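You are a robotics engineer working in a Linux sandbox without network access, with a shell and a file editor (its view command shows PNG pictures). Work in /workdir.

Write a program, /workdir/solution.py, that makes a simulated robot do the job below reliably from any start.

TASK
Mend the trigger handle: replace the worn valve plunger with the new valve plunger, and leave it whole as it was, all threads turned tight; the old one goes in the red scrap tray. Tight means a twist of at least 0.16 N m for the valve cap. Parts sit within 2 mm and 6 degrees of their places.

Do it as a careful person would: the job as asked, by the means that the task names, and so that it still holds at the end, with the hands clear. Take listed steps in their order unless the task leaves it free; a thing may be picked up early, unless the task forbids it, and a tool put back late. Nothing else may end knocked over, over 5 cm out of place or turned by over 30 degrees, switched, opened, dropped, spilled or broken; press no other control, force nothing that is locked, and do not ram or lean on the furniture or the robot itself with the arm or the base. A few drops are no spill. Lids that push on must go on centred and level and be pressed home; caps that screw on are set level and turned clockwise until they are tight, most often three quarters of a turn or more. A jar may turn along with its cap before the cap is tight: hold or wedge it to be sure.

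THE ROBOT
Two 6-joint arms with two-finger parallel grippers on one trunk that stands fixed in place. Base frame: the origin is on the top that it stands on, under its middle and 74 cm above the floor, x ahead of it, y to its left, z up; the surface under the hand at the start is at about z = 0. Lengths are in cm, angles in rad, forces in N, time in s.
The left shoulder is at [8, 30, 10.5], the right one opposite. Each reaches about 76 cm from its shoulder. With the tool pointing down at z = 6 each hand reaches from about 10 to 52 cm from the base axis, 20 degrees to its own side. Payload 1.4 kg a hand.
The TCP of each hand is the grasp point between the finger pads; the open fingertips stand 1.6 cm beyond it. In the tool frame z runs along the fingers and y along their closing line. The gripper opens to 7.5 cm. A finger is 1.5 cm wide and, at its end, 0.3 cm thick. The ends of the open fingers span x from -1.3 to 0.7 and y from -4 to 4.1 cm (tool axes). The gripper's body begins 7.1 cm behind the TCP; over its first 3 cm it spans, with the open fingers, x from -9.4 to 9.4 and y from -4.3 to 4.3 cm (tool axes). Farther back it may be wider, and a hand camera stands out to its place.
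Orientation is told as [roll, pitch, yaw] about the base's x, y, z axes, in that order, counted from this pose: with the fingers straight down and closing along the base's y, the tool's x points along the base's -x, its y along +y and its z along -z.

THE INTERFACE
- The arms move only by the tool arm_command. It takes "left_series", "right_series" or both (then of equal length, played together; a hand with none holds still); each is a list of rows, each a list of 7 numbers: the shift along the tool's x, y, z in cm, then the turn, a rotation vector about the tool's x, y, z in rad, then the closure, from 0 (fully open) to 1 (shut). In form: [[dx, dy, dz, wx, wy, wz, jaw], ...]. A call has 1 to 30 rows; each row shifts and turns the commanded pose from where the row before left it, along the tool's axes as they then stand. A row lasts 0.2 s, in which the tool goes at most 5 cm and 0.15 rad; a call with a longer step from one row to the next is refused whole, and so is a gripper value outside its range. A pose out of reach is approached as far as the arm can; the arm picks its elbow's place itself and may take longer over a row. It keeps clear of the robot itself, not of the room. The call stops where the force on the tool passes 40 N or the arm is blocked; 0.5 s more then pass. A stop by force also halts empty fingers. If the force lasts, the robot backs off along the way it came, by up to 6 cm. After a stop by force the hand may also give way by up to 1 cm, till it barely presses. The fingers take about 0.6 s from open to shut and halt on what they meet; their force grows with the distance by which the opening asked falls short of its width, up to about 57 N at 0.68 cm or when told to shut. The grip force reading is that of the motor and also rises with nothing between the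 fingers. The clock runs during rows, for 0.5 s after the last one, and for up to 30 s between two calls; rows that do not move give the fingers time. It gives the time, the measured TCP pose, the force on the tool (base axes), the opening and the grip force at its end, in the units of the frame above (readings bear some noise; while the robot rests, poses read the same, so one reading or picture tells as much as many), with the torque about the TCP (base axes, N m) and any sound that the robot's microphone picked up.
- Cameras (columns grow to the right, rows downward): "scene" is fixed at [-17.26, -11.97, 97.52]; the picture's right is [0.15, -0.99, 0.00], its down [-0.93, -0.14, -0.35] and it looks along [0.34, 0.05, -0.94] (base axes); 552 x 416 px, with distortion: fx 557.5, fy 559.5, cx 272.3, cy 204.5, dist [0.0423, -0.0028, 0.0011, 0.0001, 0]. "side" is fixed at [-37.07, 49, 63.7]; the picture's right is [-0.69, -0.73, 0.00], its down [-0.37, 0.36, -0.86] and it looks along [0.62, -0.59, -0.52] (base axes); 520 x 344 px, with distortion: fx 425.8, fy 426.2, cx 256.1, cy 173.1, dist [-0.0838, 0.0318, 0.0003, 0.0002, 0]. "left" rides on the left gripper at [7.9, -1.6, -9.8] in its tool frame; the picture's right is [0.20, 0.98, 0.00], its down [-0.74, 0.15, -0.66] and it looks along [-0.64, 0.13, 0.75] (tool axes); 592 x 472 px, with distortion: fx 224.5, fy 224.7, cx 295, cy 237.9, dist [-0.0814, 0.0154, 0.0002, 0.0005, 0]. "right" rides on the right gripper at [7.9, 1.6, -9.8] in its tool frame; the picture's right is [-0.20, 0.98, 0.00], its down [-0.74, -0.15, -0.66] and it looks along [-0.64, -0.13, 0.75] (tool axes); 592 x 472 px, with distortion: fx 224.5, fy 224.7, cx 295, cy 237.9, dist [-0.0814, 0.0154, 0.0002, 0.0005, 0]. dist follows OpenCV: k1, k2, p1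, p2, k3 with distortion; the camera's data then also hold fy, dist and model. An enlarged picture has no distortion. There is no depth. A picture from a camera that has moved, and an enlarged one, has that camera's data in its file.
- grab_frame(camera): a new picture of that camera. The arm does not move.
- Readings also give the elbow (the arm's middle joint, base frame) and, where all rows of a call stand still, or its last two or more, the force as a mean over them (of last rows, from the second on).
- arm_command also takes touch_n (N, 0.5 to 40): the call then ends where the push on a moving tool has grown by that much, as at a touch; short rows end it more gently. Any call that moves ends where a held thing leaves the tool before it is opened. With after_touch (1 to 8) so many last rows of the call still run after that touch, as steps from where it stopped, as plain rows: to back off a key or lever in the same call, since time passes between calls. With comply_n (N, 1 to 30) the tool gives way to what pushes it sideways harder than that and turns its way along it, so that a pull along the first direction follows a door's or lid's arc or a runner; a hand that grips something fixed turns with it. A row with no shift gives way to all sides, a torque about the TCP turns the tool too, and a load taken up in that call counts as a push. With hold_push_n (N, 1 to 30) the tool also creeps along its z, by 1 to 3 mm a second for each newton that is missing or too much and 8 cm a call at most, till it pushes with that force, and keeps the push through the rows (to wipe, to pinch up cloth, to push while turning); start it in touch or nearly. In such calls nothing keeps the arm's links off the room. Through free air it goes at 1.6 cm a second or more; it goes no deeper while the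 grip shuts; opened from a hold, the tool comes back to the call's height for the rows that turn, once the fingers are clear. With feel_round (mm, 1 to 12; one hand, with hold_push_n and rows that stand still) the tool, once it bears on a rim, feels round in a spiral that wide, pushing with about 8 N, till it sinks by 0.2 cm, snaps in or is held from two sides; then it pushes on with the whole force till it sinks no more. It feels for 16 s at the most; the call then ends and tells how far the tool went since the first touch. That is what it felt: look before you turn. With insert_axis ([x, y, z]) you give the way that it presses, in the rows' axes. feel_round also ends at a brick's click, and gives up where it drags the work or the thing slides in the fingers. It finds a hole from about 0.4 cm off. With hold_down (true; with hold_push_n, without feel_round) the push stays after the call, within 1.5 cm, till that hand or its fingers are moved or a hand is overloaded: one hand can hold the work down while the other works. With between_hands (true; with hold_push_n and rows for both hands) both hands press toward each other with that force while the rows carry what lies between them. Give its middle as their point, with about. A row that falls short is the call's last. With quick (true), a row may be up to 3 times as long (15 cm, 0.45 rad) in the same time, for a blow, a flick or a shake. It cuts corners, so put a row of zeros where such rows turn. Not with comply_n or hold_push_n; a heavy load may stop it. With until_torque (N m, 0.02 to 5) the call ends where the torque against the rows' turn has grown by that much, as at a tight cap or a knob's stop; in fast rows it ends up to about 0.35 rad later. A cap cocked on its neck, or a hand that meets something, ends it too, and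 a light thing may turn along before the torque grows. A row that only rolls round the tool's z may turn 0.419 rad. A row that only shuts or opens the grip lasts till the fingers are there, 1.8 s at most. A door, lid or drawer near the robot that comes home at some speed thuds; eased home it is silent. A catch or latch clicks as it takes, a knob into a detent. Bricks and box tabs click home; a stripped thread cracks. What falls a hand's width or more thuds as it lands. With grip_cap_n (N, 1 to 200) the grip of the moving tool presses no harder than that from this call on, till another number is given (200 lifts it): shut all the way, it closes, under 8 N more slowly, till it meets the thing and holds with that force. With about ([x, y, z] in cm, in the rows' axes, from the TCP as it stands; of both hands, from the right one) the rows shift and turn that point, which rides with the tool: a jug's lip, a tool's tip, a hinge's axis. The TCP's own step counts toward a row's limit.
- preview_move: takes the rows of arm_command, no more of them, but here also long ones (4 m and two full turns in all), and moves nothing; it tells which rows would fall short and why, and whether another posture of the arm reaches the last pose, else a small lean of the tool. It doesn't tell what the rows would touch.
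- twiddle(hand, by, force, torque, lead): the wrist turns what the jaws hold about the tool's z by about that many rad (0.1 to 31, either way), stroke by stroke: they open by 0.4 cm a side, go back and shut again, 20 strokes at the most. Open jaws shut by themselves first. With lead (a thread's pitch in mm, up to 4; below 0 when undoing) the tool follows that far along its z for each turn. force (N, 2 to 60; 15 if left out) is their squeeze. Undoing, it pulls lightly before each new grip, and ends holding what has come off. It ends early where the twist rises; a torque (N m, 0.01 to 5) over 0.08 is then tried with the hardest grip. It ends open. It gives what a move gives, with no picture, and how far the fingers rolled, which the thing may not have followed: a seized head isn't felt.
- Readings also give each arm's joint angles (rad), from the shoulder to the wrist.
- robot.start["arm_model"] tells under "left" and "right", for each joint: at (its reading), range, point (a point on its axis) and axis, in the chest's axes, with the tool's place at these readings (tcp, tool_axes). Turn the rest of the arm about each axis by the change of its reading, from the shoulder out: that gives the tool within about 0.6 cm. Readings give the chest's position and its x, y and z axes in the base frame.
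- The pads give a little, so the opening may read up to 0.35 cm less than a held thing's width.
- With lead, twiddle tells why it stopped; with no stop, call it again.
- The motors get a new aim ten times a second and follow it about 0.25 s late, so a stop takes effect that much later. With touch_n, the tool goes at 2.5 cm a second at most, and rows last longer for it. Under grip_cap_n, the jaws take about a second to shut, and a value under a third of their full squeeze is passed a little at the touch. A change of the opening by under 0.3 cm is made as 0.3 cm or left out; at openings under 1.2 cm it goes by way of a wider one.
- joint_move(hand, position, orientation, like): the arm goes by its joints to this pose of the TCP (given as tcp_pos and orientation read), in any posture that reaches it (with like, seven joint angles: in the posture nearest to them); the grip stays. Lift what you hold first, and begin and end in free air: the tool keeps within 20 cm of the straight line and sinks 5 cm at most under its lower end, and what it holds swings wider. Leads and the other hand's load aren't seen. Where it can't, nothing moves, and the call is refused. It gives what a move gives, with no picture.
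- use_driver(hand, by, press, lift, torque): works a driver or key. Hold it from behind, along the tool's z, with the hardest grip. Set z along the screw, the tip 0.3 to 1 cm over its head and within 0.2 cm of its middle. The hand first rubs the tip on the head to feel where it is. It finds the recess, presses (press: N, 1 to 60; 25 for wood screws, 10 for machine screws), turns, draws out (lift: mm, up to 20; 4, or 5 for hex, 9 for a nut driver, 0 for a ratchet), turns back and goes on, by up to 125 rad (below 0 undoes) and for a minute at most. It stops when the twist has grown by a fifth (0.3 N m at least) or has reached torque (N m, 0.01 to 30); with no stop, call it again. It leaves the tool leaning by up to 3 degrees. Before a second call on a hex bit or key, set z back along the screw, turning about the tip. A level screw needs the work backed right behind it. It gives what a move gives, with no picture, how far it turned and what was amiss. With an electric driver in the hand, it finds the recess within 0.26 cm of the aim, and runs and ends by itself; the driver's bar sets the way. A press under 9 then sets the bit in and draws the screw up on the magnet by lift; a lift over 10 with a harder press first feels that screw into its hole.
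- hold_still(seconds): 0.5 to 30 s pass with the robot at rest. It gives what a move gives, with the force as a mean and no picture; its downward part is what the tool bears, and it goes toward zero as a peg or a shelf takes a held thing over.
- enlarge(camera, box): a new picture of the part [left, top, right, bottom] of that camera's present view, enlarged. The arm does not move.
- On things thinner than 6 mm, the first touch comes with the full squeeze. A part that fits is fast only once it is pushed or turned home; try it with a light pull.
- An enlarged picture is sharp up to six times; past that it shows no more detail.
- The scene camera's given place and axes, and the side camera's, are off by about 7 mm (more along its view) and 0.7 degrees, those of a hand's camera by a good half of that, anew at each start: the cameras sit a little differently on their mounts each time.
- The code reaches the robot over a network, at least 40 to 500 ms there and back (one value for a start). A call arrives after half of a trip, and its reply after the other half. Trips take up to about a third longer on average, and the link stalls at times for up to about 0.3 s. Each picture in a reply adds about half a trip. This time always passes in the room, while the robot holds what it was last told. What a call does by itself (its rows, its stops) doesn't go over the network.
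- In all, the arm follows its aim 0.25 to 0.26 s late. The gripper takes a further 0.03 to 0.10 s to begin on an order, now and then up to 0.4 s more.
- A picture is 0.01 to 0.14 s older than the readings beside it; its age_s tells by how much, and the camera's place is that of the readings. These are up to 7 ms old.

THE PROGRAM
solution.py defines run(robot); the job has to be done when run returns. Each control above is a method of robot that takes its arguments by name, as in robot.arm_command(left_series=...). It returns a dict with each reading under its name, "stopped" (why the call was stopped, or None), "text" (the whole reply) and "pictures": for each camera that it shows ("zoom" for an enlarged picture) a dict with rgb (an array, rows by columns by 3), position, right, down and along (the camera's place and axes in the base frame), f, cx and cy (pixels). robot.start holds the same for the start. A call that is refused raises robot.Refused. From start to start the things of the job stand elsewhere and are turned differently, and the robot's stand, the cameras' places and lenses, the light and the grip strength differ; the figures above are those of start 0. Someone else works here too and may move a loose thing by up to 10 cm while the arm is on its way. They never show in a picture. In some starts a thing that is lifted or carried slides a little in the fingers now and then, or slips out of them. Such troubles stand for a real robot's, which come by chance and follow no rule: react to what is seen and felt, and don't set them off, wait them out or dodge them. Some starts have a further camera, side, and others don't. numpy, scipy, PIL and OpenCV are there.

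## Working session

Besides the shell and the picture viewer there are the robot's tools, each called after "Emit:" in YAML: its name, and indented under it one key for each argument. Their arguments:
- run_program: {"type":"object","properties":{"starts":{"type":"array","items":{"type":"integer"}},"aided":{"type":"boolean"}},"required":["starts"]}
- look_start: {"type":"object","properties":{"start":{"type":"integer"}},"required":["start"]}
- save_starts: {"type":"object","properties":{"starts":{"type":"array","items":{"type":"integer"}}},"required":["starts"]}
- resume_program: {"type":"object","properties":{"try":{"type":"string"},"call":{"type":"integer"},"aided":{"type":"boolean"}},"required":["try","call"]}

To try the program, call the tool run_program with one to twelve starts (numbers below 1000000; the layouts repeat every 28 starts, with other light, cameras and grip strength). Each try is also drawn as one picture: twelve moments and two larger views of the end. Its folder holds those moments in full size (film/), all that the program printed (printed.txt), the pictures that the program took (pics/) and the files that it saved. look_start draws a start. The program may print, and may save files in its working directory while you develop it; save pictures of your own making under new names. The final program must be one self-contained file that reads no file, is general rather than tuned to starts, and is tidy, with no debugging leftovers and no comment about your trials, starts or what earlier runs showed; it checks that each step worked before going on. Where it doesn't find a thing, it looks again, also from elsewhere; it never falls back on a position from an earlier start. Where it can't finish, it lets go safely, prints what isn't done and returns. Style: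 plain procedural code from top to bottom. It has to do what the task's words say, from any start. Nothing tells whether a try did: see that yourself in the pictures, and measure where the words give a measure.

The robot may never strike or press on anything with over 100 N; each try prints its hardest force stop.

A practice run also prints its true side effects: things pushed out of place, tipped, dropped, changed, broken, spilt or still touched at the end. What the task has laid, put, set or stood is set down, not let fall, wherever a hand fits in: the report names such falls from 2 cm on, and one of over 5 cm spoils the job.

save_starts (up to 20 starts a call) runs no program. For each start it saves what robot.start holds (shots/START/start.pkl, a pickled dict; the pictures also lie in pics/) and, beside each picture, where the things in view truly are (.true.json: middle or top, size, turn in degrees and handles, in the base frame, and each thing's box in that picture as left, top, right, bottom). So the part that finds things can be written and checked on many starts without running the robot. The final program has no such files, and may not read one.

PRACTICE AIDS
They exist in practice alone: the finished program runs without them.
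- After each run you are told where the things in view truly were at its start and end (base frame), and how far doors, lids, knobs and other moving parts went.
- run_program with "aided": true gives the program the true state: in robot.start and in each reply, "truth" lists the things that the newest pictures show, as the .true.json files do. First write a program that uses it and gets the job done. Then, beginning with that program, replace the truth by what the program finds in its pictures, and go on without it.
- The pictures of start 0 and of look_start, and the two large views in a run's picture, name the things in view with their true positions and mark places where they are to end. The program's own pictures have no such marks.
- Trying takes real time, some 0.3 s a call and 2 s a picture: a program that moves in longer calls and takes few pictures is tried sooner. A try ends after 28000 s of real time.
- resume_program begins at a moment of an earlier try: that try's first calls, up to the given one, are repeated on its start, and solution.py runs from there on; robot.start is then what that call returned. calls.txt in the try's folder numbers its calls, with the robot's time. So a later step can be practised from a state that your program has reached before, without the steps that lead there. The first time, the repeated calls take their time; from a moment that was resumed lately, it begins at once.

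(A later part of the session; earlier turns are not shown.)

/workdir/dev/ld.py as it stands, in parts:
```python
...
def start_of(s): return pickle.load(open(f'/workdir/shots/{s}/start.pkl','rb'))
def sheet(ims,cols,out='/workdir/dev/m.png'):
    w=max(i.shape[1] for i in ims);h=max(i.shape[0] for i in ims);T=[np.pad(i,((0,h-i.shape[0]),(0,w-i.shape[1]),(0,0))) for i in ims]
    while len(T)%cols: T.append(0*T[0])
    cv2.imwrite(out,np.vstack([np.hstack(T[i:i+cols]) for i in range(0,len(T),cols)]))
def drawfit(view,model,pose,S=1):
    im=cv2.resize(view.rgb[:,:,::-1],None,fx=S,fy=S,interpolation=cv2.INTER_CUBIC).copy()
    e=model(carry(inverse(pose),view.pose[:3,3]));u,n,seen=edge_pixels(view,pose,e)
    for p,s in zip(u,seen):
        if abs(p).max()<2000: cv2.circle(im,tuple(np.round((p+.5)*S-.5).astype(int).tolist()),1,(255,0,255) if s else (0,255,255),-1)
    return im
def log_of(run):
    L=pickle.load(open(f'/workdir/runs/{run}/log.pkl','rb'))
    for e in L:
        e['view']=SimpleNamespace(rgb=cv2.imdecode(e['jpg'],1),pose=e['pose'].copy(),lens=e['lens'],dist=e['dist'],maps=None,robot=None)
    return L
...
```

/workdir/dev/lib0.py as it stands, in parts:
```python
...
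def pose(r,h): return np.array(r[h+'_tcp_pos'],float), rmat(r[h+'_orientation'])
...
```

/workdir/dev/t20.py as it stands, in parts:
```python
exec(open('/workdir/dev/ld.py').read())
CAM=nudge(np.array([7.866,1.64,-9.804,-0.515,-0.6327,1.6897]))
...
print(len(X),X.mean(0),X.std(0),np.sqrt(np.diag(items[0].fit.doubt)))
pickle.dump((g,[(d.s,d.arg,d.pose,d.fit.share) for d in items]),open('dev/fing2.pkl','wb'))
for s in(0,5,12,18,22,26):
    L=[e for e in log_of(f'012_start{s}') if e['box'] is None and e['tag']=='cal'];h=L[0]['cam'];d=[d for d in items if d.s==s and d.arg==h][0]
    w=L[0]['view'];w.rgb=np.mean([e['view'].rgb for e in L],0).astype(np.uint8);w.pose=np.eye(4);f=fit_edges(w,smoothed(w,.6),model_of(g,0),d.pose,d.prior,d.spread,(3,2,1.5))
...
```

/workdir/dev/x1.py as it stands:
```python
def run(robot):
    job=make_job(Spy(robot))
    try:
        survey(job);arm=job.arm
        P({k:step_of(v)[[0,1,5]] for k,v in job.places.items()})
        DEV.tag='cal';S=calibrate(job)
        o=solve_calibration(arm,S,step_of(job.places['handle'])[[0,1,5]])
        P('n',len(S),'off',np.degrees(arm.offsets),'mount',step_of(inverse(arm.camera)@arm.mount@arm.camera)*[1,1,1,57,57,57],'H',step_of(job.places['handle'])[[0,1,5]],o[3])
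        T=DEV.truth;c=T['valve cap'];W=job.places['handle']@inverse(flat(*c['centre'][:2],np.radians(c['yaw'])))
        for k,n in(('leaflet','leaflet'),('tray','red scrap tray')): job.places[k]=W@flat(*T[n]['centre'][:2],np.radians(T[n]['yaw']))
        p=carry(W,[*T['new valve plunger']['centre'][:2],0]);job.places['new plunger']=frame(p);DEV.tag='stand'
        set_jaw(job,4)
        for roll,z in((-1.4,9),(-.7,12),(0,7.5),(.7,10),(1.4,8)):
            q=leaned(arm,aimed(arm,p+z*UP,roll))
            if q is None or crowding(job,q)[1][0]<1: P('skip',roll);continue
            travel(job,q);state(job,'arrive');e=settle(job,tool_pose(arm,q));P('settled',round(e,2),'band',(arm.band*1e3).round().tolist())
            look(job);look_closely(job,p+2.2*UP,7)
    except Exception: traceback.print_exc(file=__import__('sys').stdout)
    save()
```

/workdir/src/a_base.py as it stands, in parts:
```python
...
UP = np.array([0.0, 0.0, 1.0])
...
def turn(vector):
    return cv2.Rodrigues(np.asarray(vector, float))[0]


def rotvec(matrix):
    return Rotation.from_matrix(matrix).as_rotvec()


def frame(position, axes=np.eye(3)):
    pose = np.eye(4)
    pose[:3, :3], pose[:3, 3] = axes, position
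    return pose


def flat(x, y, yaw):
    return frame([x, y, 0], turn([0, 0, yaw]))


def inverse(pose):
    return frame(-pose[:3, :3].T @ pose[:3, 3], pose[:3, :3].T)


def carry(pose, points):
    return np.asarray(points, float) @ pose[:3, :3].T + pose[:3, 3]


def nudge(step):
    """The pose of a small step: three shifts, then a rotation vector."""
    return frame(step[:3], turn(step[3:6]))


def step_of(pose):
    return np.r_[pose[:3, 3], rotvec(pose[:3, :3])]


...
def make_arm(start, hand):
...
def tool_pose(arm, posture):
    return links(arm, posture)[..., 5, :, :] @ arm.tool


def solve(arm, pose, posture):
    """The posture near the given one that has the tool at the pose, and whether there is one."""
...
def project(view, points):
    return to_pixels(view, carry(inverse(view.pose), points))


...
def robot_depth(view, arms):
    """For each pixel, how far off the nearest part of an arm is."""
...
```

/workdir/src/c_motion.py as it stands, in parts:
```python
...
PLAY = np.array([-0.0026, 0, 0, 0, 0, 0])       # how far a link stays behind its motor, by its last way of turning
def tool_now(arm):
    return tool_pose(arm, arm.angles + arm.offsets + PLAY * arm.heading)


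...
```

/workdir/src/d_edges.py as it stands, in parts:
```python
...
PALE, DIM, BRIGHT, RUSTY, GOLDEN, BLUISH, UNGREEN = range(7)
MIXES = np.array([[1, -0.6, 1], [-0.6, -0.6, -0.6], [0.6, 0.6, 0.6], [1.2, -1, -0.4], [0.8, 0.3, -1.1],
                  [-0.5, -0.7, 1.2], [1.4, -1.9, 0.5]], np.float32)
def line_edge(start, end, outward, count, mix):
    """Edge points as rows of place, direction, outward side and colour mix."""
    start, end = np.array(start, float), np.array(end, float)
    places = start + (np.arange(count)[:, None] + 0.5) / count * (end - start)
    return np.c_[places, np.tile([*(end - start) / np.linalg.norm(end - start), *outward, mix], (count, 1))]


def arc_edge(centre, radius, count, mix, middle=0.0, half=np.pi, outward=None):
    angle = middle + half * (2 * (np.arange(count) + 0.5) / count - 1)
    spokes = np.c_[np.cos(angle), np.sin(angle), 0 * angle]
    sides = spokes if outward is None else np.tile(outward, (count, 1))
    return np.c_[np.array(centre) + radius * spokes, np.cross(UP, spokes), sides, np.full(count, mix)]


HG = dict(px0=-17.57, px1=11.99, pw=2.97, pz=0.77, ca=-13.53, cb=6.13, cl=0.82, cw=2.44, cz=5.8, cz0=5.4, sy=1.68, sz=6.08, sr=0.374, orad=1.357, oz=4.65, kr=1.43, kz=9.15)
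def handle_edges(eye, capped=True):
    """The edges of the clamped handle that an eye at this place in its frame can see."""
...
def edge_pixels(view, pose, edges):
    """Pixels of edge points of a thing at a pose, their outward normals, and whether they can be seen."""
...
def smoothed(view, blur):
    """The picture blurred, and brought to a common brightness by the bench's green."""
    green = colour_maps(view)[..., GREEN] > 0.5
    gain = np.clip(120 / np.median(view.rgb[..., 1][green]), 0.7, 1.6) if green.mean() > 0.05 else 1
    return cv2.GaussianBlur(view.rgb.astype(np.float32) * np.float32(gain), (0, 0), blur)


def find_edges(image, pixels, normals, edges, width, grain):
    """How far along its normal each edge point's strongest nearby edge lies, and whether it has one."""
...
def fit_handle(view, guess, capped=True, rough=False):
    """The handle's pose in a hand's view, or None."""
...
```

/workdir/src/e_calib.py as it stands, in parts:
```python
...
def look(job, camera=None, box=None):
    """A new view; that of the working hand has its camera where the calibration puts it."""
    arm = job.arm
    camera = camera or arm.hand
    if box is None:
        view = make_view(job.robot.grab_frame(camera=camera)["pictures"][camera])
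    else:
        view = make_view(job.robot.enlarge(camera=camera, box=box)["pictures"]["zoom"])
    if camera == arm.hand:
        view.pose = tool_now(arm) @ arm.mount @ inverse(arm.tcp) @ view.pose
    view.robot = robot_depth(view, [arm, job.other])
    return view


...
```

```bash
cd /workdir && python - <<'E'
s=open('src/e_calib.py').read()
s=s.replace("view.pose = tool_now(arm) @ arm.mount @ inverse(arm.tcp) @ view.pose","view.pose = tool_now(arm) @ arm.camera")
open('src/e_calib.py','w').write(s)
E
cat > dev/t21.py <<'E'
exec(open('/workdir/dev/ld.py').read())
np.set_printoptions(precision=3)
_,fing=pickle.load(open('dev/fing2.pkl','rb'));FP={(s,h):p for s,h,p,_ in fing}
RUNS=(0,5,12,18,22,26);g=dict(HG);sp={k:.3 for k in HG};g.update(kb=6.0,kbr=1.45,ks=1.47,kr2=1.43,kz2=9.12,cy=0.,cx=0.);sp.update(kb=.05,kbr=.1,ks=.1,kr2=.1,kz2=.03,cy=.2,cx=.2);sp['kz']=.1;sp['kr']=.1
for j in range(6): g[f'pl{j}']=PLAY[j];sp[f'pl{j}']=.003;g[f'sl{j}']=0.;sp[f'sl{j}']=.1
items=[];ARM={}
for s in RUNS:
    L=[e for e in log_of(f'012_start{s}') if e['tag']=='cal'];h=L[0]['cam'];st=start_of(s);a=make_arm(st,h);o=make_arm(st,'left' if h=='right' else 'right');ARM[s]=a;a.cam0=inverse(FP[s,h]);last=log_of(f'012_start{s}')[-1]
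    for j in range(6): g[f'o{s}_{j}']=last['offsets'][j];sp[f'o{s}_{j}']=.1;g[f'm{s}_{j}']=0.;sp[f'm{s}_{j}']=[.015,.015,.05,.003,.003,.003][j]
    for j in range(3): g[f'h{s}_{j}']=step_of(last['places']['handle'])[[0,1,5]][j];sp[f'h{s}_{j}']=[2,2,.1][j]
    for e in L:
        v=e['view'];a.angles=e['angles'];a.offsets=last['offsets'];v.pose=tool_pose(a,e['angles']+last['offsets']+PLAY*e['heading'])@last['mount']@a.camera
        v.robot=robot_depth(v,[a,o]);pose=inverse(v.pose)@last['places']['handle'];v.pose=np.eye(4)
        if e['box'] is None:
            f=fit_handle(v,pose);d=SimpleNamespace(s=s,e=e,views=[v],pose=f.pose if f else pose);items.append(d)
        else: items[-1].views.append(v)
for d in items: d.images=[smoothed(v,.6 if i==0 else 1.0) for i,v in enumerate(d.views)]
def cap_model(g,eye):
    az=np.arctan2(eye[1],eye[0]);half=np.arccos(min(.95,g['ks']/np.hypot(*eye[:2])));o=[arc_edge([0,0,g['kz2']],g['kr2'],50,GOLDEN,az+np.pi,1.6),arc_edge([0,0,g['kb']],g['kbr'],30,GOLDEN,az,half-.1)]
    for s in(-1,1):
        u=np.array([np.cos(az+s*half),np.sin(az+s*half),0]);o.append(line_edge(g['ks']*u+6.2*UP,g['ks']*u+8.8*UP,u,8,GOLDEN))
    return np.vstack(o)
def model(g,i,eye):
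    if i: return cap_model(g,eye)
    HG.update({k:g[k] for k in HG});E=handle_edges(eye);E[E[:,9]!=GOLDEN,1]+=g['cy'];return E
def prior_of(g,d):
    a=ARM[d.s];G=lambda p,n:np.array([g[f'{p}{j}'] for j in range(n)]);e=d.e
    q=e['angles']+G(f'o{d.s}_',6)+G('pl',6)*e['heading']+G('sl',6)*e['slack']
    return inverse(tool_pose(a,q)@inverse(nudge(G(f'm{d.s}_',6)))@a.cam0)@flat(*G(f'h{d.s}_',3))
keys=list(g);g0=dict(g);SP=np.array([.04,.04,.04,.0025,.0025,.0025]);C=frame(9*UP);nb=len(MIXES)
for it in range(8):
    H=np.diag([1/sp[k]**2 for k in keys]);b=-H@np.array([g[k]-g0[k] for k in keys]);keep=[];dev=[];sh=[]
    for d in items:
        eye=inverse(d.pose)[:3,3];obs=[]
        for i,(v,im) in enumerate(zip(d.views,d.images)):
            E=model(g,i,eye);u,nr,seen=edge_pixels(v,d.pose,E);gr=2. if i else 1.
            ms,fo=find_edges(im,u,nr,E,(6 if it<2 else 3) if i else 1.5,gr);ok=fo&seen;obs.append((v,ok,(u+nr*ms[:,None])[ok],nr[ok],gr,E))
        def edge(Es,pose): return np.concatenate([((project(v,carry(pose,E[ok,:3]))-t)*nr).sum(1)/gr/.7 for E,(v,ok,t,nr,gr,_) in zip(Es,obs)])
        kin=lambda pr,pose:step_of(inverse(pr@C)@pose@C)/SP
        Es=[o[5] for o in obs];pr=prior_of(g,d);re=edge(Es,d.pose);rk=kin(pr,d.pose);n=len(re);J=np.zeros((n+6,len(keys)))
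        for c,k in enumerate(keys):
            g2={**g,k:g[k]+1e-5}
            if '_' in k or k[:2] in('pl','sl'):
                if '_' not in k or k[1:].split('_')[0]==str(d.s): J[n:,c]=(kin(prior_of(g2,d),d.pose)-rk)/1e-5
            else:
                E2=[model(g2,i,eye) for i in range(len(obs))]
                if all(len(x)==len(y) for x,y in zip(Es,E2)): J[:n,c]=(edge(E2,d.pose)-re)/1e-5
        r=np.r_[re,rk];Jp=np.array([(np.r_[edge(Es,d.pose@nudge(s)),kin(pr,d.pose@nudge(s))]-r)/1e-5 for s in 1e-5*np.eye(6)]).T
        K=np.eye(nb+1)[np.concatenate([np.where(i,nb,o[5][o[1],9]).astype(int) for i,o in enumerate(obs)])]
        Jp=np.vstack([np.c_[Jp,np.vstack([K,np.zeros((6,nb+1))])],np.c_[np.zeros((nb+1,6)),3*np.eye(nb+1)]]);J=np.vstack([J,np.zeros((nb+1,len(keys)))]);r=np.r_[r,np.zeros(nb+1)]
        w=np.r_[1/np.sqrt(1+(re/(3 if it<2 else .8))**2),np.ones(6) if it<3 else 1/np.sqrt(1+(rk/2)**2),np.ones(nb+1)];J*=w[:,None];Jp*=w[:,None];r=r*w
        A=np.linalg.lstsq(Jp,np.c_[J,r],rcond=None)[0];H+=J.T@(J-Jp@A[:,:-1]);b-=J.T@(r-Jp@A[:,-1]);keep.append(A);dev.append(rk*SP);sh.append((np.abs(re)<1).mean())
    dx=np.linalg.solve(H,b)
    for k,x in zip(keys,dx): g[k]+=x
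    for d,A in zip(items,keep): d.pose=d.pose@nudge(-(A[:6,:-1]@dx+A[:6,-1]))
    print(it,np.mean(sh).round(3),np.sqrt(np.mean(np.square(dev),0)),np.abs(dx).max().round(3),flush=True)
sd=dict(zip(keys,np.sqrt(np.diag(np.linalg.inv(H)))))
print({k:(round(float(g[k]),4),round(float(sd[k]),4)) for k in keys if '_' not in k})
for s in RUNS: print(s,np.degrees([g[f'o{s}_{j}'] for j in range(6)]),np.array([g[f'm{s}_{j}'] for j in range(6)]),np.array([g[f'h{s}_{j}'] for j in range(3)]),TR(s)['valve cap']['centre'])
pickle.dump(g,open('dev/g21.pkl','wb'))
sheet([drawfit(d.views[i],lambda eye:model(g,i,eye),d.pose,1) for d in items[2:50:9] for i in(0,1)],3)
E
time python dev/t21.py
```

```text
0 0.691 [0.154 0.172 0.523 0.01  0.011 0.005] 0.385
1 0.859 [0.05  0.052 0.052 0.004 0.004 0.002] 0.039
2 0.866 [0.05  0.052 0.052 0.004 0.004 0.002] 0.032
3 0.865 [0.045 0.05  0.046 0.004 0.003 0.002] 0.038
4 0.869 [0.049 0.054 0.048 0.005 0.003 0.002] 0.019
5 0.87 [0.051 0.055 0.048 0.005 0.004 0.002] 0.011
6 0.87 [0.053 0.056 0.047 0.006 0.004 0.002] 0.007
7 0.871 [0.053 0.057 0.046 0.006 0.004 0.002] 0.008
{'px0': (-17.9181, 0.0277), 'px1': (12.1963, 0.0184), 'pw': (3.0117, 0.0052), 'pz': (0.6599, 0.0299), 'ca': (-13.8979, 0.0163), 'cb': (6.2425, 0.0073), 'cl': (0.7991, 0.0032), 'cw': (2.4215, 0.0047), 'cz': (5.7891, 0.0246), 'cz0': (5.3922, 0.0246), 'sy': (1.7131, 0.0031), 'sz': (5.976, 0.0237), 'sr': (0.3998, 0.0031), 'orad': (1.3687, 0.0037), 'oz': (4.5702, 0.025), 'kr': (1.4525, 0.0056), 'kz': (9.1171, 0.0242), 'kb': (6.1101, 0.0233), 'kbr': (1.4735, 0.0029), 'ks': (1.5017, 0.002), 'kr2': (1.4642, 0.0021), 'kz2': (9.1467, 0.0225), 'cy': (-0.0013, 0.0021), 'cx': (0.0, 0.2), 'pl0': (-0.0031, 0.0005), 'sl0': (-0.0378, 0.0557), 'pl1': (-0.0007, 0.0006), 'sl1': (-0.0612, 0.0406), 'pl2':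 (0.0004, 0.0009), 'sl2': (-0.0346, 0.0546), 'pl3': (0.0003, 0.0009), 'sl3': (-0.092, 0.0628), 'pl4': (-0.0021, 0.0006), 'sl4': (0.0175, 0.0492), 'pl5': (0.0015, 0.0009), 'sl5': (-0.0105, 0.0506)}
0 [-0.173  0.591  0.776  3.589  0.375 -1.219] [ 0.01   0.003  0.009  0.005 -0.003 -0.001] [ 13.06  -20.095  -1.609] [14.5, -20.0, 7.6]
5 [ 0.909 -1.227  1.254 -0.658  1.373 -3.869] [ 0.001  0.008 -0.002  0.    -0.006 -0.001] [14.421 20.441 -1.574] [14.5, 20.0, 7.6]
12 [ 0.128 -0.538  1.578  4.867  0.799 -1.946] [-0.002 -0.004  0.012  0.002 -0.001  0.001] [ 36.698 -24.653   2.357] [39.2, -24.4, 7.6]
18 [ 1.405 -0.166 -0.257 -0.868  1.092  0.506] [-0.019  0.009  0.025  0.    -0.001 -0.002] [39.775 23.914  0.771] [39.2, 24.4, 7.6]
22 [ 0.848 -0.224  0.388 -1.44   0.002  1.063] [ 0.008  0.013 -0.002  0.002 -0.006 -0.002] [14.854 19.758 -1.577] [14.5, 20.0, 7.6]
26 [ 0.475 -0.661  0.246 -0.88  -0.34   1.289] [ 0.005  0.019 -0.003  0.003 -0.002 -0.003] [14.758 19.844 -1.572] [14.5, 20.0, 7.6]
real	0m31.465s
user	0m51.787s
sys	0m1.173s
```

```bash
cd /workdir && python - <<'E'
s=open('dev/t21.py').read()
s=s.replace("keys=list(g);g0=dict(g)","""G1=pickle.load(open('dev/g21.pkl','rb'))
for k in G1:
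    if '_' not in k and k[:2] not in('pl','sl'): g[k]=G1[k]
for s in RUNS:
    t=TR(s)['valve cap'];g[f'h{s}_0'],g[f'h{s}_1']=t['centre'][:2];sp[f'h{s}_0']=sp[f'h{s}_1']=.04;g[f'h{s}_2']=np.radians(t['yaw']);sp[f'h{s}_2']=.002
keys=list(g);g0=dict(g)
for k in G1:
    if k[0] in'oh' and '_' in k: g[k]=G1[k]
for d in items:
    HG.update({k:g[k] for k in HG});d.pose=fit_handle(d.views[0],prior_of(g,d)).pose""")
s=s.replace("pickle.dump(g,open('dev/g21.pkl','wb'))","""pickle.dump(g,open('dev/g22.pkl','wb'))
for d,x,h in zip(items,dev,sh): print(d.s,x[:3].round(2),np.degrees(x[3:]).round(2),round(h,2),d.e['angles'].round(2),(d.e['slack']*1e3).round().astype(int))""")
open('dev/t22.py','w').write(s)
E
python dev/t22.py
```

```text
0 0.773 [0.084 0.085 0.087 0.008 0.008 0.003] 2.334
1 0.862 [0.112 0.091 0.075 0.005 0.004 0.003] 0.014
2 0.863 [0.113 0.092 0.067 0.005 0.004 0.003] 0.03
3 0.862 [0.111 0.09  0.06  0.004 0.003 0.003] 0.399
4 0.866 [0.163 0.118 0.07  0.006 0.004 0.003] 0.1
5 0.868 [0.188 0.13  0.077 0.006 0.005 0.003] 0.023
6 0.869 [0.203 0.139 0.08  0.007 0.005 0.003] 0.011
7 0.869 [0.213 0.144 0.083 0.007 0.005 0.003] 0.008
{'px0': (-17.8664, 0.0293), 'px1': (12.151, 0.0198), 'pw': (3.002, 0.0055), 'pz': (0.7141, 0.0305), 'ca': (-13.8573, 0.018), 'cb': (6.2246, 0.0082), 'cl': (0.7952, 0.0033), 'cw': (2.4137, 0.0049), 'cz': (5.8197, 0.0251), 'cz0': (5.4186, 0.0251), 'sy': (1.7081, 0.0032), 'sz': (6.003, 0.0242), 'sr': (0.3985, 0.0031), 'orad': (1.3634, 0.0038), 'oz': (4.6075, 0.0256), 'kr': (1.4488, 0.0057), 'kz': (9.132, 0.0246), 'kb': (6.1425, 0.0238), 'kbr': (1.4714, 0.003), 'ks': (1.4979, 0.0022), 'kr2': (1.4601, 0.0023), 'kz2': (9.1618, 0.0229), 'cy': (-0.0015, 0.002), 'cx': (0.0, 0.2), 'pl0': (-0.0032, 0.0005), 'sl0': (-0.0079, 0.0573), 'pl1': (-0.0015, 0.0006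), 'sl1': (0.0152, 0.0405), 'pl2': (0.0009, 0.0009), 'sl2': (-0.0672, 0.0558), 'pl3': (0.0005, 0.0009), 'sl3': (-0.129, 0.0673), 'pl4': (-0.0016, 0.0007), 'sl4': (-0.0042, 0.0484), 'pl5': (0.0009, 0.0009), 'sl5': (0.0215, 0.0506)}
0 [-3.279  3.107 -0.325  2.203  0.326 -6.317] [-0.004 -0.002  0.003  0.007 -0.004  0.   ] [ 14.419 -19.987  -1.573] [14.5, -20.0, 7.6]
5 [ 1.485 -0.411  0.919 -1.101  1.417 -3.336] [-0.008 -0.004 -0.019  0.002 -0.006  0.001] [14.474 20.098 -1.572] [14.5, 20.0, 7.6]
12 [-0.099  4.334 -3.316  4.809  0.789 -2.201] [-0.011 -0.    -0.003  0.002 -0.002  0.   ] [ 39.179 -24.411   2.357] [39.2, -24.4, 7.6]
18 [ 0.733 -1.557  1.472 -1.196  1.109  0.591] [-0.004  0.005  0.019  0.     0.    -0.001] [39.236 24.401  0.785] [39.2, 24.4, 7.6]
22 [ 1.207 -0.807  0.725 -1.081  0.104  1.589] [ 0.017  0.005  0.016  0.002 -0.004 -0.001] [14.584 19.955 -1.572] [14.5, 20.0, 7.6]
26 [ 0.613 -1.123  0.551 -0.706 -0.368  1.376] [ 0.019  0.016  0.008  0.004 -0.001 -0.003] [14.565 19.976 -1.572] [14.5, 20.0, 7.6]
0 [-0.06 -0.02  0.01] [-0.07 -0.06  0.12] 0.92 [ 0.88 -0.52  2.05  1.46  1.57 -0.  ] [  7  -5  14  11  11 -12]
0 [-0.48  0.21  0.35] [ 1.9  -1.44 -0.43] 0.78 [ 1.34 -0.75  1.96  1.46  1.7  -0.45] [  2   0 -19  10   6 -23]
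0 [ 0.2  -0.08 -0.01] [-0.18 -0.2   0.02] 0.85 [ 0.77 -0.62  2.15  1.43  1.61 -0.95] [-19   8  10 -14 -13 -22]
0 [-0.78 -0.2   0.01] [-0.26  0.28  0.11] 0.88 [ 1.3  -0.56  2.16  1.44  1.56 -1.17] [ 13   1  14  15  -8 -13]
0 [-0.32  0.01 -0.05] [ 0.2   0.03 -0.11] 0.88 [ 1.11 -0.46  2.12  1.39  1.57 -0.43] [-15  10 -22 -15   4  12]
0 [0.36 0.57 0.08] [ 0.07 -0.69 -0.39] 0.87 [ 0.59 -0.74  1.95  1.45  1.43  0.49] [ -2   1 -23  18 -11  16]
0 [-0.7  -0.07  0.06] [ 0.02  0.05 -0.14] 0.92 [ 1.18 -0.61  2.13  1.43  1.52  0.98] [  8   6  11 -14  10  14]
0 [ 0.25 -0.14 -0.03] [-0.72  0.05 -0.2 ] 0.87 [ 0.61 -0.56  2.15  1.46  1.56  1.19] [-7  7  8 15  9 12]
0 [ 0.16 -0.02 -0.13] [0.22 0.13 0.36] 0.86 [ 0.79 -0.44  2.1   1.39  1.56  0.47] [ 10   4 -17 -17   6 -19]
5 [ 0.07  0.01 -0.01] [-0.12 -0.08 -0.09] 0.89 [ 0.92 -0.39  1.98  1.4   1.57  0.  ] [  2  -9  16  13  11 -17]
5 [-0.1   0.15  0.04] [-0.33  0.02 -0.21] 0.82 [ 0.55 -0.7   1.96  1.49  1.43  0.59] [-16  -4 -21  19 -18  11]
5 [ 0.02 -0.02  0.15] [-0.43 -0.06 -0.01] 0.74 [ 1.07 -0.55  2.12  1.5   1.51  1.02] [ 0  4 16 11 11 11]
5 [-0.09  0.05  0.01] [0.07 0.58 0.13] 0.86 [ 0.46 -0.58  2.17  1.49  1.52  1.18] [ -2  -7  15 -16   4  20]
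5 [-0.06 -0.05 -0.  ] [ 0.24  0.29 -0.05] 0.86 [ 0.69 -0.39  2.1   1.44  1.56  0.52] [  8   4 -19 -14  12 -15]
5 [ 0.35 -0.03  0.01] [-0.74 -0.17  0.18] 0.91 [ 1.25 -0.74  1.96  1.48  1.74 -0.36] [  6  -5 -16  13  15 -19]
5 [-0.04  0.22 -0.1 ] [0.04 0.47 0.04] 0.89 [ 0.62 -0.55  2.12  1.49  1.59 -0.88] [ -8   6  19   7 -12 -19]
5 [-0.   -0.03  0.01] [-0.09 -0.08 -0.08] 0.92 [ 1.21 -0.57  2.17  1.48  1.58 -1.06] [ 16  -6  16 -16  -1  -6]
5 [-0.04 -0.06 -0.03] [-0.39 -0.16 -0.07] 0.89 [ 0.99 -0.39  2.1   1.44  1.55 -0.37] [ -7   6 -18 -14 -10  18]
12 [ 0.28 -0.03 -0.14] [-0.29  0.17 -0.12] 0.88 [ 0.29  0.04  1.51  1.19  1.6  -0.7 ] [  9  13 -18  12  15 -17]
12 [-0.    0.36  0.01] [ 0.08  0.08 -0.01] 0.86 [ 0.06 -0.02  1.77  1.18  1.56 -1.13] [ -1 -21  15 -12  -7 -10]
12 [ 0.41 -0.03 -0.  ] [ 0.08 -0.09 -0.1 ] 0.85 [ 0.32 -0.02  1.79  1.25  1.56 -1.3 ] [  7   0  18   7 -11 -16]
12 [-0.08  0.31  0.13] [-0.21 -0.08  0.18] 0.91 [ 0.04 -0.07  1.59  1.11  1.51  0.71] [ -6 -21 -19 -16 -13  19]
12 [ 0.37  0.01 -0.04] [ 0.04 -0.02  0.06] 0.85 [ 0.25 -0.02  1.76  1.19  1.53  1.17] [ 9 15 14 11 14 22]
12 [-0.05  0.42  0.03] [0.22 0.03 0.07] 0.86 [ 0.   -0.02  1.78  1.27  1.56  1.38] [-7 14 16  9  9 17]
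18 [ 0.17 -0.05  0.07] [ 0.46  0.27 -0.13] 0.82 [0.22 0.25 1.39 1.36 1.57 0.01] [  0 -18  17 -19  13 -18]
18 [ 0.   -0.03 -0.11] [-0.52  0.05  0.18] 0.85 [0.05 0.05 1.52 1.19 1.53 0.72] [ -6 -21  19 -23 -18  21]
18 [0.08 0.07 0.  ] [-0.14  0.33  0.03] 0.91 [0.23 0.19 1.58 1.3  1.55 1.17] [ 8 13 11 11 12 29]
18 [-0.07 -0.02  0.01] [ 0.13 -0.01  0.  ] 0.85 [0.02 0.29 1.48 1.38 1.56 1.4 ] [ -2  14 -13   9  10  15]
18 [-0.    0.03 -0.01] [ 0.06 -0.17 -0.02] 0.92 [0.09 0.41 1.33 1.41 1.56 0.54] [  8  24 -27  16  -1 -18]
18 [ 0.08 -0.05 -0.04] [-0.29 -0.14  0.2 ] 0.88 [ 0.27  0.06  1.49  1.21  1.6  -0.69] [  4 -21  13 -17  10 -24]
18 [-0.01 -0.11 -0.03] [ 0.12  0.07 -0.24] 0.9 [ 0.08  0.2   1.56  1.31  1.57 -1.15] [ -5  12  11  12 -13 -27]
18 [0.   0.06 0.06] [-0.01 -0.02 -0.1 ] 0.88 [ 0.28  0.29  1.46  1.4   1.55 -1.38] [  8  22 -24  16 -13 -21]
18 [-0.03  0.03  0.14] [-0.02  0.14  0.02] 0.85 [ 0.22  0.42  1.3   1.44  1.55 -0.54] [ -2  21 -21  14 -12  22]
22 [-0.04  0.06  0.02] [-0.09 -0.06 -0.03] 0.83 [ 0.91 -0.5   2.04  1.45  1.57 -0.02] [ 2  1  9 10 13  9]
22 [ 0.01 -0.14 -0.14] [-0.45  0.12 -0.04] 0.83 [ 0.49 -0.78  1.99  1.48  1.42  0.49] [-26   1 -19  15 -26  -3]
22 [0.   0.01 0.13] [-0.01 -0.23 -0.1 ] 0.9 [ 1.06 -0.56  2.13  1.49  1.55  0.99] [-5  9 10 15  9  5]
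22 [ 0.04 -0.01 -0.  ] [ 0.19  0.75 -0.03] 0.87 [ 0.53 -0.5   2.15  1.5   1.57  1.16] [-5 10  7 13  9 12]
22 [ 0.04 -0.05  0.09] [0.28 0.23 0.1 ] 0.83 [ 0.71 -0.37  2.1   1.44  1.58  0.47] [  5   3 -19 -11  11 -18]
22 [-0.01  0.05 -0.05] [-0.91 -0.13  0.11] 0.89 [ 1.22 -0.73  1.98  1.47  1.74 -0.47] [ 10  -6 -17  12  16 -14]
22 [ 0.04  0.09 -0.09] [-0.13  0.23  0.02] 0.87 [ 0.64 -0.53  2.12  1.48  1.61 -0.96] [-10  -1  16  11 -17 -26]
22 [-0.06  0.14 -0.03] [-0.41 -0.28  0.  ] 0.91 [ 1.2  -0.55  2.17  1.48  1.59 -1.15] [  4  -7  20 -14   0 -18]
22 [0.02 0.   0.03] [-0.49 -0.25 -0.16] 0.91 [ 0.99 -0.38  2.09  1.44  1.57 -0.45] [-10   8 -20  -8 -15  16]
26 [-0.01  0.17 -0.03] [ 0.    0.03 -0.09] 0.86 [ 0.86 -0.53  2.05  1.46  1.57  0.  ] [ 5 -6 11 15 13 10]
26 [ 0.03 -0.04 -0.02] [-0.03 -0.22 -0.15] 0.82 [ 0.52 -0.68  1.98  1.48  1.47  0.5 ] [ -3  -6 -15   9 -15  20]
26 [-0.01 -0.01  0.06] [-0.11 -0.08 -0.03] 0.89 [ 1.06 -0.54  2.15  1.45  1.55  0.98] [ 11   8  13 -13  15  20]
26 [ 0.04 -0.02  0.03] [0.05 0.27 0.09] 0.85 [ 0.55 -0.49  2.17  1.48  1.58  1.18] [-14   7  15  10  14  14]
26 [-0.03 -0.07  0.08] [ 0.16  0.12 -0.04] 0.84 [ 0.73 -0.37  2.13  1.41  1.59  0.44] [ 10   4 -17 -13  14 -12]
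26 [ 0.04  0.11 -0.  ] [-0.18 -0.33  0.26] 0.91 [ 1.2  -0.67  1.97  1.48  1.71 -0.51] [  5  -1 -19  12  16 -14]
26 [ 0.13  0.03 -0.06] [0.05 0.28 0.08] 0.9 [ 0.65 -0.54  2.15  1.46  1.61 -0.98] [ -6  10  15 -15 -13 -13]
26 [-0.04  0.09 -0.01] [-0.13  0.19 -0.06] 0.87 [ 1.17 -0.48  2.16  1.49  1.58 -1.2 ] [  9   5  15  10 -12 -15]
26 [-0.03  0.03  0.01] [-0.44 -0.23 -0.08] 0.9 [ 1.   -0.37  2.12  1.42  1.58 -0.48] [ -5   6 -19 -13 -12  21]
```

```bash
cd /workdir && python - <<'E'
s=open('dev/t22.py').read()
s=s.replace("sp[f'h{s}_0']=sp[f'h{s}_1']=.04;","sp[f'h{s}_0']=sp[f'h{s}_1']=2;g[f'z{s}_0']=g[f'z{s}_1']=g[f'z{s}_2']=0.;sp[f'z{s}_0']=2;sp[f'z{s}_1']=sp[f'z{s}_2']=.03;").replace("sp[f'h{s}_2']=.002","sp[f'h{s}_2']=.02")
s=s.replace("@flat(*G(f'h{d.s}_',3))","@frame([0,0,g[f'z{d.s}_0']],turn([g[f'z{d.s}_1'],g[f'z{d.s}_2'],0]))@flat(*G(f'h{d.s}_',3))")
s=s.replace("TR(s)['valve cap']['centre'])","TR(s)['valve cap']['centre'],np.array([g[f'z{s}_{j}'] for j in range(3)]),np.array([sd[f'z{s}_{j}'] for j in range(3)]),np.array([sd[f'h{s}_{j}'] for j in range(3)]))").replace("g22.pkl","g23.pkl")
s=s.replace(",d.e['angles'].round(2),(d.e['slack']*1e3).round().astype(int))",",end=' | ' if items.index(d)%3<2 else '\\n')")
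open('dev/t23.py','w').write(s)
E
python dev/t23.py; python - <<'E'
exec(open('/workdir/dev/ld.py').read())
for s in (0,12,5,18):
    st=start_of(s);print(s,st['chest position'],[st['arm_model'][h]['point'][:2] for h in('right','left')])
E
```

```text
0 0.773 [0.084 0.085 0.087 0.008 0.008 0.003] 0.981
1 0.865 [0.04  0.039 0.041 0.003 0.003 0.002] 0.027
2 0.865 [0.041 0.04  0.042 0.003 0.003 0.002] 0.04
3 0.867 [0.037 0.038 0.035 0.003 0.002 0.002] 0.1
4 0.871 [0.039 0.04  0.035 0.003 0.003 0.002] 0.053
5 0.872 [0.039 0.04  0.036 0.004 0.003 0.002] 0.031
6 0.872 [0.04  0.041 0.036 0.004 0.003 0.002] 0.024
7 0.873 [0.04  0.041 0.036 0.004 0.003 0.002] 0.014
{'px0': (-17.8414, 0.0282), 'px1': (12.1597, 0.0185), 'pw': (3.0011, 0.0052), 'pz': (0.6997, 0.0306), 'ca': (-13.856, 0.0163), 'cb': (6.2294, 0.0073), 'cl': (0.7959, 0.0032), 'cw': (2.4144, 0.0047), 'cz': (5.7969, 0.0261), 'cz0': (5.3957, 0.0261), 'sy': (1.709, 0.0031), 'sz': (5.9816, 0.0253), 'sr': (0.3982, 0.0031), 'orad': (1.3631, 0.0037), 'oz': (4.5902, 0.0264), 'kr': (1.449, 0.0056), 'kz': (9.113, 0.0261), 'kb': (6.1226, 0.0251), 'kbr': (1.4718, 0.0029), 'ks': (1.4981, 0.002), 'kr2': (1.4603, 0.0021), 'kz2': (9.1432, 0.0246), 'cy': (0.0029, 0.0021), 'cx': (0.0, 0.2), 'pl0': (-0.0033, 0.0005), 'sl0': (-0.046, 0.0548), 'pl1': (0.0001, 0.0006), 'sl1': (-0.0789, 0.0414), 'pl2': (0.0008, 0.0009), 'sl2': (-0.0382, 0.0556), 'pl3': (-0.0003, 0.0009), 'sl3': (-0.0434, 0.0655), 'pl4': (-0.0007, 0.0006), 'sl4': (-0.0888, 0.0487), 'pl5': (0.0012, 0.0009), 'sl5': (0.0018, 0.0503)}
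0 [ 1.037 -0.3   -0.243  4.251 -0.091 -2.012] [ 0.008  0.01   0.019  0.007  0.    -0.002] [ 12.8   -19.585  -1.574] [14.5, -20.0, 7.6] [ 1.091  0.025 -0.002] [0.148 0.004 0.003] [0.213 0.148 0.019]
5 [ 0.339  0.654 -0.09   0.307  0.936 -4.262] [-0.002  0.006 -0.006  0.001 -0.002 -0.001] [14.188 20.551 -1.571] [14.5, 20.0, 7.6] [0.286 0.016 0.024] [0.142 0.004 0.003] [0.196 0.172 0.019]
12 [ 0.043 -0.116  0.198  6.09   0.765 -1.957] [ 0.007 -0.004  0.002  0.002  0.     0.001] [ 36.654 -24.687   2.356] [39.2, -24.4, 7.6] [ 0.606 -0.001  0.005] [0.218 0.004 0.011] [0.212 0.584 0.019]
18 [ 0.224  0.881 -1.576  0.379  0.364  0.137] [-0.011  0.004  0.006  0.001  0.    -0.001] [39.634 24.268  0.785] [39.2, 24.4, 7.6] [ 1.027 -0.011  0.019] [0.251 0.004 0.012] [0.2   0.637 0.019]
22 [ 0.004  1.659  0.419 -1.44  -0.657  0.535] [ 0.007  0.006 -0.01   0.003 -0.003 -0.001] [14.509 19.958 -1.571] [14.5, 20.0, 7.6] [-0.217  0.017  0.033] [0.137 0.004 0.003] [0.208 0.179 0.019]
26 [ 0.171  1.059 -0.664 -0.28  -0.568  1.001] [ 0.004  0.014 -0.007  0.001  0.001 -0.002] [14.591 19.936 -1.571] [14.5, 20.0, 7.6] [0.114 0.014 0.021] [0.144 0.004 0.004] [0.21  0.181 0.019]
0 [-0.04 -0.09  0.04] [ 0.03 -0.03  0.05] 0.92 | 0 [-0.0, 0.0, 10.48] [[[6.0, -30.0, -4.09], [8.0, -29.97, 0.0]], [[6.0, 30.0, -4.09], [8.0, 29.98, 0.0]]]
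12 [0.0, -0.0, 10.48] [[[6.0, -30.0, -4.09], [8.0, -29.97, 0.0]], [[6.0, 30.0, -4.09], [8.0, 29.98, 0.0]]]
5 [0.01, -0.01, 10.47] [[[6.0, -30.0, -4.09], [8.0, -29.98, 0.0]], [[6.0, 30.0, -4.09], [7.96, 29.6, 0.0]]]
18 [-0.02, 0.0, 10.48] [[[6.0, -30.0, -4.09], [8.0, -29.97, 0.0]], [[6.0, 30.0, -4.09], [8.0, 29.98, 0.0]]]Traceback (most recent call last):
  File "/workdir/dev/t23.py", line 70, in <module>
    for d,x,h in zip(items,dev,sh): print(d.s,x[:3].round(2),np.degrees(x[3:]).round(2),round(h,2),end=' | ' if items.index(d)%3<2 else '\n')
                                                                                                                ~~~~~~~~~~~^^^
ValueError: operands could not be broadcast together with shapes (391190,) (412043,) 
```

```bash
cd /workdir && cat > dev/t24.py <<'E'
exec(open('/workdir/dev/ld.py').read())
G1=pickle.load(open('dev/g23.pkl','rb'));HG.update({k:G1[k] for k in HG})
_,fing=pickle.load(open('dev/fing2.pkl','rb'));FP={(s,h):p for s,h,p,_ in fing}
out=[]
for s in (0,5,12,18,22,26):
    L=log_of(f'012_start{s}');h=L[0]['cam'];st=start_of(s);a=make_arm(st,h);o=make_arm(st,'left' if h=='right' else 'right');last=L[-1];t=TR(s)['valve cap'];H=flat(*t['centre'][:2],np.radians(t['yaw']))
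    for e in L:
        if e['box']: continue
        v=e['view'];a.angles=e['angles'];a.offsets=last['offsets'];v.pose=tool_pose(a,e['angles']+last['offsets']+PLAY*e['heading'])@last['mount']@a.camera
        v.robot=robot_depth(v,[a,o]);f=fit_handle(v,last['places']['handle'],rough=e['tag']!='cal')
        if not f: continue
        tool=H@inverse(f.pose)@v.pose@FP[s,h];r=e['tcp'];w=rotvec(tool[:3,:3]@r[:3,:3].T);Rq=turn([0,0,e['angles'][0]])
        out.append(dict(s=s,h=h,tool=tool,e={k:e[k] for k in('tcp','angles','heading','slack','tag')},doubt=f.doubt,H=H))
        if s in(0,12,22): print(s,e['tag'][:3],round(f.share,2),'p',r[:3,3].round(0),'dp',tool[:3,3]-r[:3,3],'w',np.degrees(w).round(1),'w1',np.degrees(Rq.T@w).round(1),'dq',np.degrees(solve(a,tool,e['angles'])[0]-e['angles']).round(1),'q',e['angles'][[0,5]])
pickle.dump(out,open('dev/tools.pkl','wb'))
E
python dev/t24.py
```

```text
0 cal 0.91 p [ 14. -20.  16.] dp [ 0.66 -1.36 -0.33] w [-4.2  2.8  2.9] w1 [-0.5  5.   2.9] dq [-4.1  3.  -0.4  2.3 -0.1 -7. ] q [ 0.88 -0.  ]
0 cal 0.8 p [ 13. -19.  21.] dp [ 1.11 -1.46 -0.87] w [-5.1  0.2  2.9] w1 [-0.9  5.1  2.9] dq [ -9.2   0.6   1.1   2.2  -4.  -11.5] q [ 1.34 -0.45]
0 cal 0.8 p [ 18. -24.  15.] dp [ 0.48 -0.95 -0.27] w [-4.6  2.9  3.3] w1 [-1.2  5.3  3.3] dq [-2.8  3.4 -0.7  2.3  0.5 -6.3] q [ 0.77 -0.95]
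0 cal 0.87 p [ 13. -18.  14.] dp [ 1.18 -1.49 -0.48] w [-5.6  0.6  2.9] w1 [-0.9  5.5  2.9] dq [-5.1  2.2  0.4  3.   0.8 -8.1] q [ 1.3  -1.17]
0 cal 0.81 p [ 14. -19.  14.] dp [ 0.81 -1.47 -0.32] w [-4.8  2.2  3.4] w1 [-0.2  5.3  3.4] dq [-4.   2.6 -0.1  2.8 -0.  -7.4] q [ 1.11 -0.43]
0 cal 0.78 p [ 14. -20.  22.] dp [ 0.12 -0.95 -0.98] w [-3.6  2.4  3.2] w1 [-1.7  4.   3.2] dq [-3.5  2.4  0.5  2.  -1.2 -6.8] q [0.59 0.49]
0 cal 0.83 p [  7. -16.  16.] dp [ 0.82 -1.77 -0.67] w [-4.8  0.8  2.8] w1 [-1.   4.8  2.8] dq [-5.   1.8  0.5  2.8  0.1 -7.9] q [1.18 0.98]
0 cal 0.83 p [ 14. -19.  14.] dp [ 0.03 -0.98 -0.42] w [-2.9  3.1  3.4] w1 [-0.6  4.2  3.4] dq [-2.4  3.2 -0.5  1.6  0.4 -5.9] q [0.61 1.19]
0 cal 0.79 p [ 14. -19.  14.] dp [ 0.36 -1.37 -0.28] w [-3.6  3.3  2.7] w1 [-0.2  4.9  2.7] dq [-3.4  3.1 -0.6  2.4  0.1 -6. ] q [0.79 0.47]
0 sta 0.83 p [ 23. -25.  11.] dp [-0.31 -0.12 -0.25] w [-1.   3.1  2.9] w1 [-0.8  3.2  2.9] dq [ 0.5  2.9 -1.3  1.6  0.7 -2.4] q [0.06 1.17]
0 sta 0.93 p [ 23. -25.  13.] dp [-0.18 -0.29  0.01] w [-0.9  3.5  3.2] w1 [-0.3  3.6  3.2] dq [ 0.   3.2 -2.   2.4  0.2 -3.2] q [0.16 0.57]
0 sta 0.88 p [ 23. -24.   9.] dp [ 0.05 -0.75 -0.11] w [-1.9  3.6  2.9] w1 [-0.7  4.   2.9] dq [-0.9  3.6 -2.   2.4  0.5 -3.8] q [0.31 0.03]
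0 sta 0.71 p [ 23. -24.  11.] dp [ 0.25 -0.94 -0.26] w [-1.3  3.7  2.7] w1 [0.5 3.9 2.7] dq [-2.7  3.2 -1.4  2.2 -0.7 -5.4] q [ 0.46 -0.53]
12 cal 0.87 p [ 39. -24.  20.] dp [ 0.17 -0.7  -0.87] w [-3.3  5.6  1.7] w1 [-1.5  6.3  1.7] dq [-0.6  5.2 -4.7  5.7  0.7 -2.7] q [ 0.29 -0.7 ]
12 cal 0.89 p [ 36. -32.  15.] dp [-0.18 -0.29 -0.86] w [-0.4  4.9  2.4] w1 [-0.1  4.9  2.4] dq [-0.6  3.6 -2.1  3.5 -0.4 -3. ] q [ 0.06 -1.13]
12 cal 0.84 p [ 34. -25.  14.] dp [ 0.14 -0.81 -0.53] w [-3.   5.1  2. ] w1 [-1.2  5.8  2. ] dq [-0.9  4.7 -3.5  4.6  1.1 -3. ] q [ 0.32 -1.3 ]
12 cal 0.92 p [ 39. -25.  22.] dp [-0.09 -0.08 -1.39] w [-1.8  6.   1.5] w1 [-1.5  6.1  1.5] dq [ 0.5  5.  -3.6  4.8  0.9 -1.6] q [0.04 0.71]
12 cal 0.89 p [ 34. -18.  15.] dp [-0.03 -0.66 -0.52] w [-2.3  5.6  1.6] w1 [-0.8  6.   1.6] dq [-0.8  5.3 -4.8  5.6  0.5 -2.5] q [0.25 1.17]
12 cal 0.89 p [ 35. -25.  14.] dp [-0.23  0.16 -0.48] w [-0.4  5.9  2.1] w1 [-0.4  5.9  2.1] dq [ 0.5  5.2 -4.4  5.2  0.2 -1.6] q [0.   1.38]
12 sta 0.87 p [  5. -10.  13.] dp [ 1.64 -2.91 -0.25] w [-6.  -1.1  3. ] w1 [-1.7  5.9  3. ] dq [-3.5 -0.2  1.2  5.   1.5 -6.5] q [1.48 0.59]
22 cal 0.8 p [14. 20. 16.] dp [-0.31 -0.32 -0.19] w [-0.9 -0.5  0.5] w1 [-0.9  0.4  0.5] dq [ 1.5 -0.9  0.9 -1.   0.2  2. ] q [ 0.91 -0.02]
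22 cal 0.76 p [13. 21. 21.] dp [-0.18 -0.1   0.09] w [-1.4 -1.2 -0. ] w1 [-1.7 -0.4 -0. ] dq [-0.  -1.6  0.6 -0.7 -0.6  0.2] q [0.49 0.49]
22 cal 0.76 p [ 8. 18. 15.] dp [-0.27 -0.33 -0.33] w [-0.8 -0.7  0.8] w1 [-1.   0.4  0.8] dq [ 2.  -0.9  1.1 -1.3  0.5  2.7] q [1.06 0.99]
22 cal 0.89 p [14. 20. 14.] dp [-0.07 -0.2  -0.19] w [-1.8 -0.7  0.3] w1 [-1.9  0.3  0.3] dq [-0.6 -1.5  1.2 -1.3 -1.2 -0.3] q [0.53 1.16]
22 cal 0.77 p [15. 20. 13.] dp [-0.17 -0.18 -0.25] w [-1.1 -0.6  0.3] w1 [-1.3  0.2  0.3] dq [ 0.4 -1.2  1.2 -1.1 -0.4  0.6] q [0.71 0.47]
22 cal 0.95 p [15. 21. 21.] dp [-0.6  -0.29  0.1 ] w [-0.9 -1.   0.4] w1 [-1.3  0.5  0.4] dq [ 5.9 -0.4  0.1  0.2  3.3  5.5] q [ 1.22 -0.47]
22 cal 0.88 p [18. 26. 15.] dp [-0.16 -0.22 -0.12] w [-1.  -1.1  0.3] w1 [-1.4 -0.3  0.3] dq [ 0.9 -1.4  0.8 -0.9 -0.1  1.2] q [ 0.64 -0.96]
22 cal 0.98 p [15. 20. 14.] dp [-0.44 -0.32 -0.15] w [-0.3 -1.2  0.5] w1 [-1.2 -0.1  0.5] dq [ 3.4 -0.2  0.6 -0.9  1.2  3.9] q [ 1.2  -1.15]
22 cal 0.99 p [15. 20. 13.] dp [-0.37 -0.25 -0.14] w [-0.2 -1.3  0.5] w1 [-1.2 -0.5  0.5] dq [ 2.3 -0.8  0.7 -0.8  0.9  2.8] q [ 0.99 -0.45]
22 sta 0.72 p [22. 18. 10.] dp [-0.12 -0.15 -0.21] w [-0.6 -0.7  0.7] w1 [-0.9 -0.1  0.7] dq [ 0.5 -0.7  0.9 -1.2  0.1  1.3] q [ 0.82 -1.2 ]
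22 sta 0.84 p [22. 18. 13.] dp [-0.22 -0.27 -0.14] w [-0.7 -1.2  0.3] w1 [-1.3 -0.4  0.3] dq [ 1.  -1.1  1.1 -1.3  0.3  1.3] q [ 0.73 -0.58]
22 sta 0.86 p [22. 18.  8.] dp [-0.07 -0.02  0.01] w [-0.3 -1.1  0.7] w1 [-0.9 -0.7  0.7] dq [ 0.2 -1.1  0.8 -0.8  0.3  0.9] q [ 0.62 -0.01]
22 sta 0.81 p [22. 18. 11.] dp [-0.   -0.13 -0.22] w [-1.2 -0.9  0.6] w1 [-1.5 -0.2  0.6] dq [-0.2 -1.2  1.4 -1.6 -0.6  0.3] q [0.5  0.58]
22 sta 0.79 p [22. 18.  9.] dp [-0.   -0.1  -0.09] w [-0.1 -1.1  0.6] w1 [-0.5 -0.9  0.6] dq [ 0.5 -0.9  0.8 -0.9  0.4  1. ] q [0.41 1.19]
```

```bash
cd /workdir
cut -c1-260 runs/012_start26/printed.txt; cut -c1-260 runs/012_start5/printed.txt | tail -8
```

```text
[0s c0] {'leaflet': array([35.8 ,  8.8 , -1.61]), 'handle': array([14.1 , 20.6 , -1.61]), 'tray': array([20.8 , 51.6 ,  1.15])}
[36s c27] n 9 off [ 0.37 -1.44  1.13 -1.11 -0.36  1.18] mount [-0.26  0.37 -0.18  0.36 -0.11 -0.03] H [14.62 20.02 -1.57] [2.73 3.37 2.78 2.27 2.67 4.   2.19 3.03 3.39]
[39s c28] skip -1.4
[39s c28] skip -0.7
[43s c29] arrive tcp [ 11.13 -13.83   9.09] tilt [ 0.3 -5. ] slack [ 26  77 -82  14 -10  31] F [-0.5  3.5 -0.8] T [ 0.   -0.05 -0.08] gap 4.0
[49s c35] settled 1.93 band [[-20.0, -17.0, -44.0, -10.0, -20.0, -27.0], [34.0, 34.0, 26.0, 11.0, 28.0, 40.0]]
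[53s c38] arrive tcp [ 11.91 -12.55  11.61] tilt [-1.  -7.5] slack [ 41  48 -22 -61  15  53] F [  2.7 -12.9   3.1] T [ 0.13 -0.08 -0.08] gap 4.0
[59s c44] settled 2.4 band [[-17.0, -9.0, -62.0, -43.0, -26.0, -5.0], [53.0, 61.0, 8.0, 5.0, 44.0, 45.0]]
[63s c47] arrive tcp [ 12.58 -13.99  10.05] tilt [ 0.7 -1.3] slack [ 37 119 -80 -10  38  56] F [-1.5  6.6 -1.2] T [-0.1   0.05 -0.1 ] gap 4.0
[70s c53] settled 1.94 band [[-4.0, 1.0, -70.0, -44.0, -3.0, 3.0], [47.0, 71.0, 0.0, -11.0, 41.0, 49.0]]
[0s c0] {'leaflet': array([40.6 , 30.4 , -1.35]), 'handle': array([15.7 , 17.4 , -1.63]), 'tray': array([10.13, 48.27, -2.18])}
[31s c27] n 9 off [ 0.61 -2.39  3.5  -1.85  1.1  -4.26] mount [0.11 0.24 0.37 0.94 0.24 0.16] H [14.16 20.68 -1.57] [2.05 2.61 1.3  1.95 2.73 3.81 3.69 2.55 3.48]
[33s c28] skip -1.4
[33s c28] skip -0.7
[33s c28] skip 0
[33s c28] skip 0.7
[33s c28] skip 1.4
```

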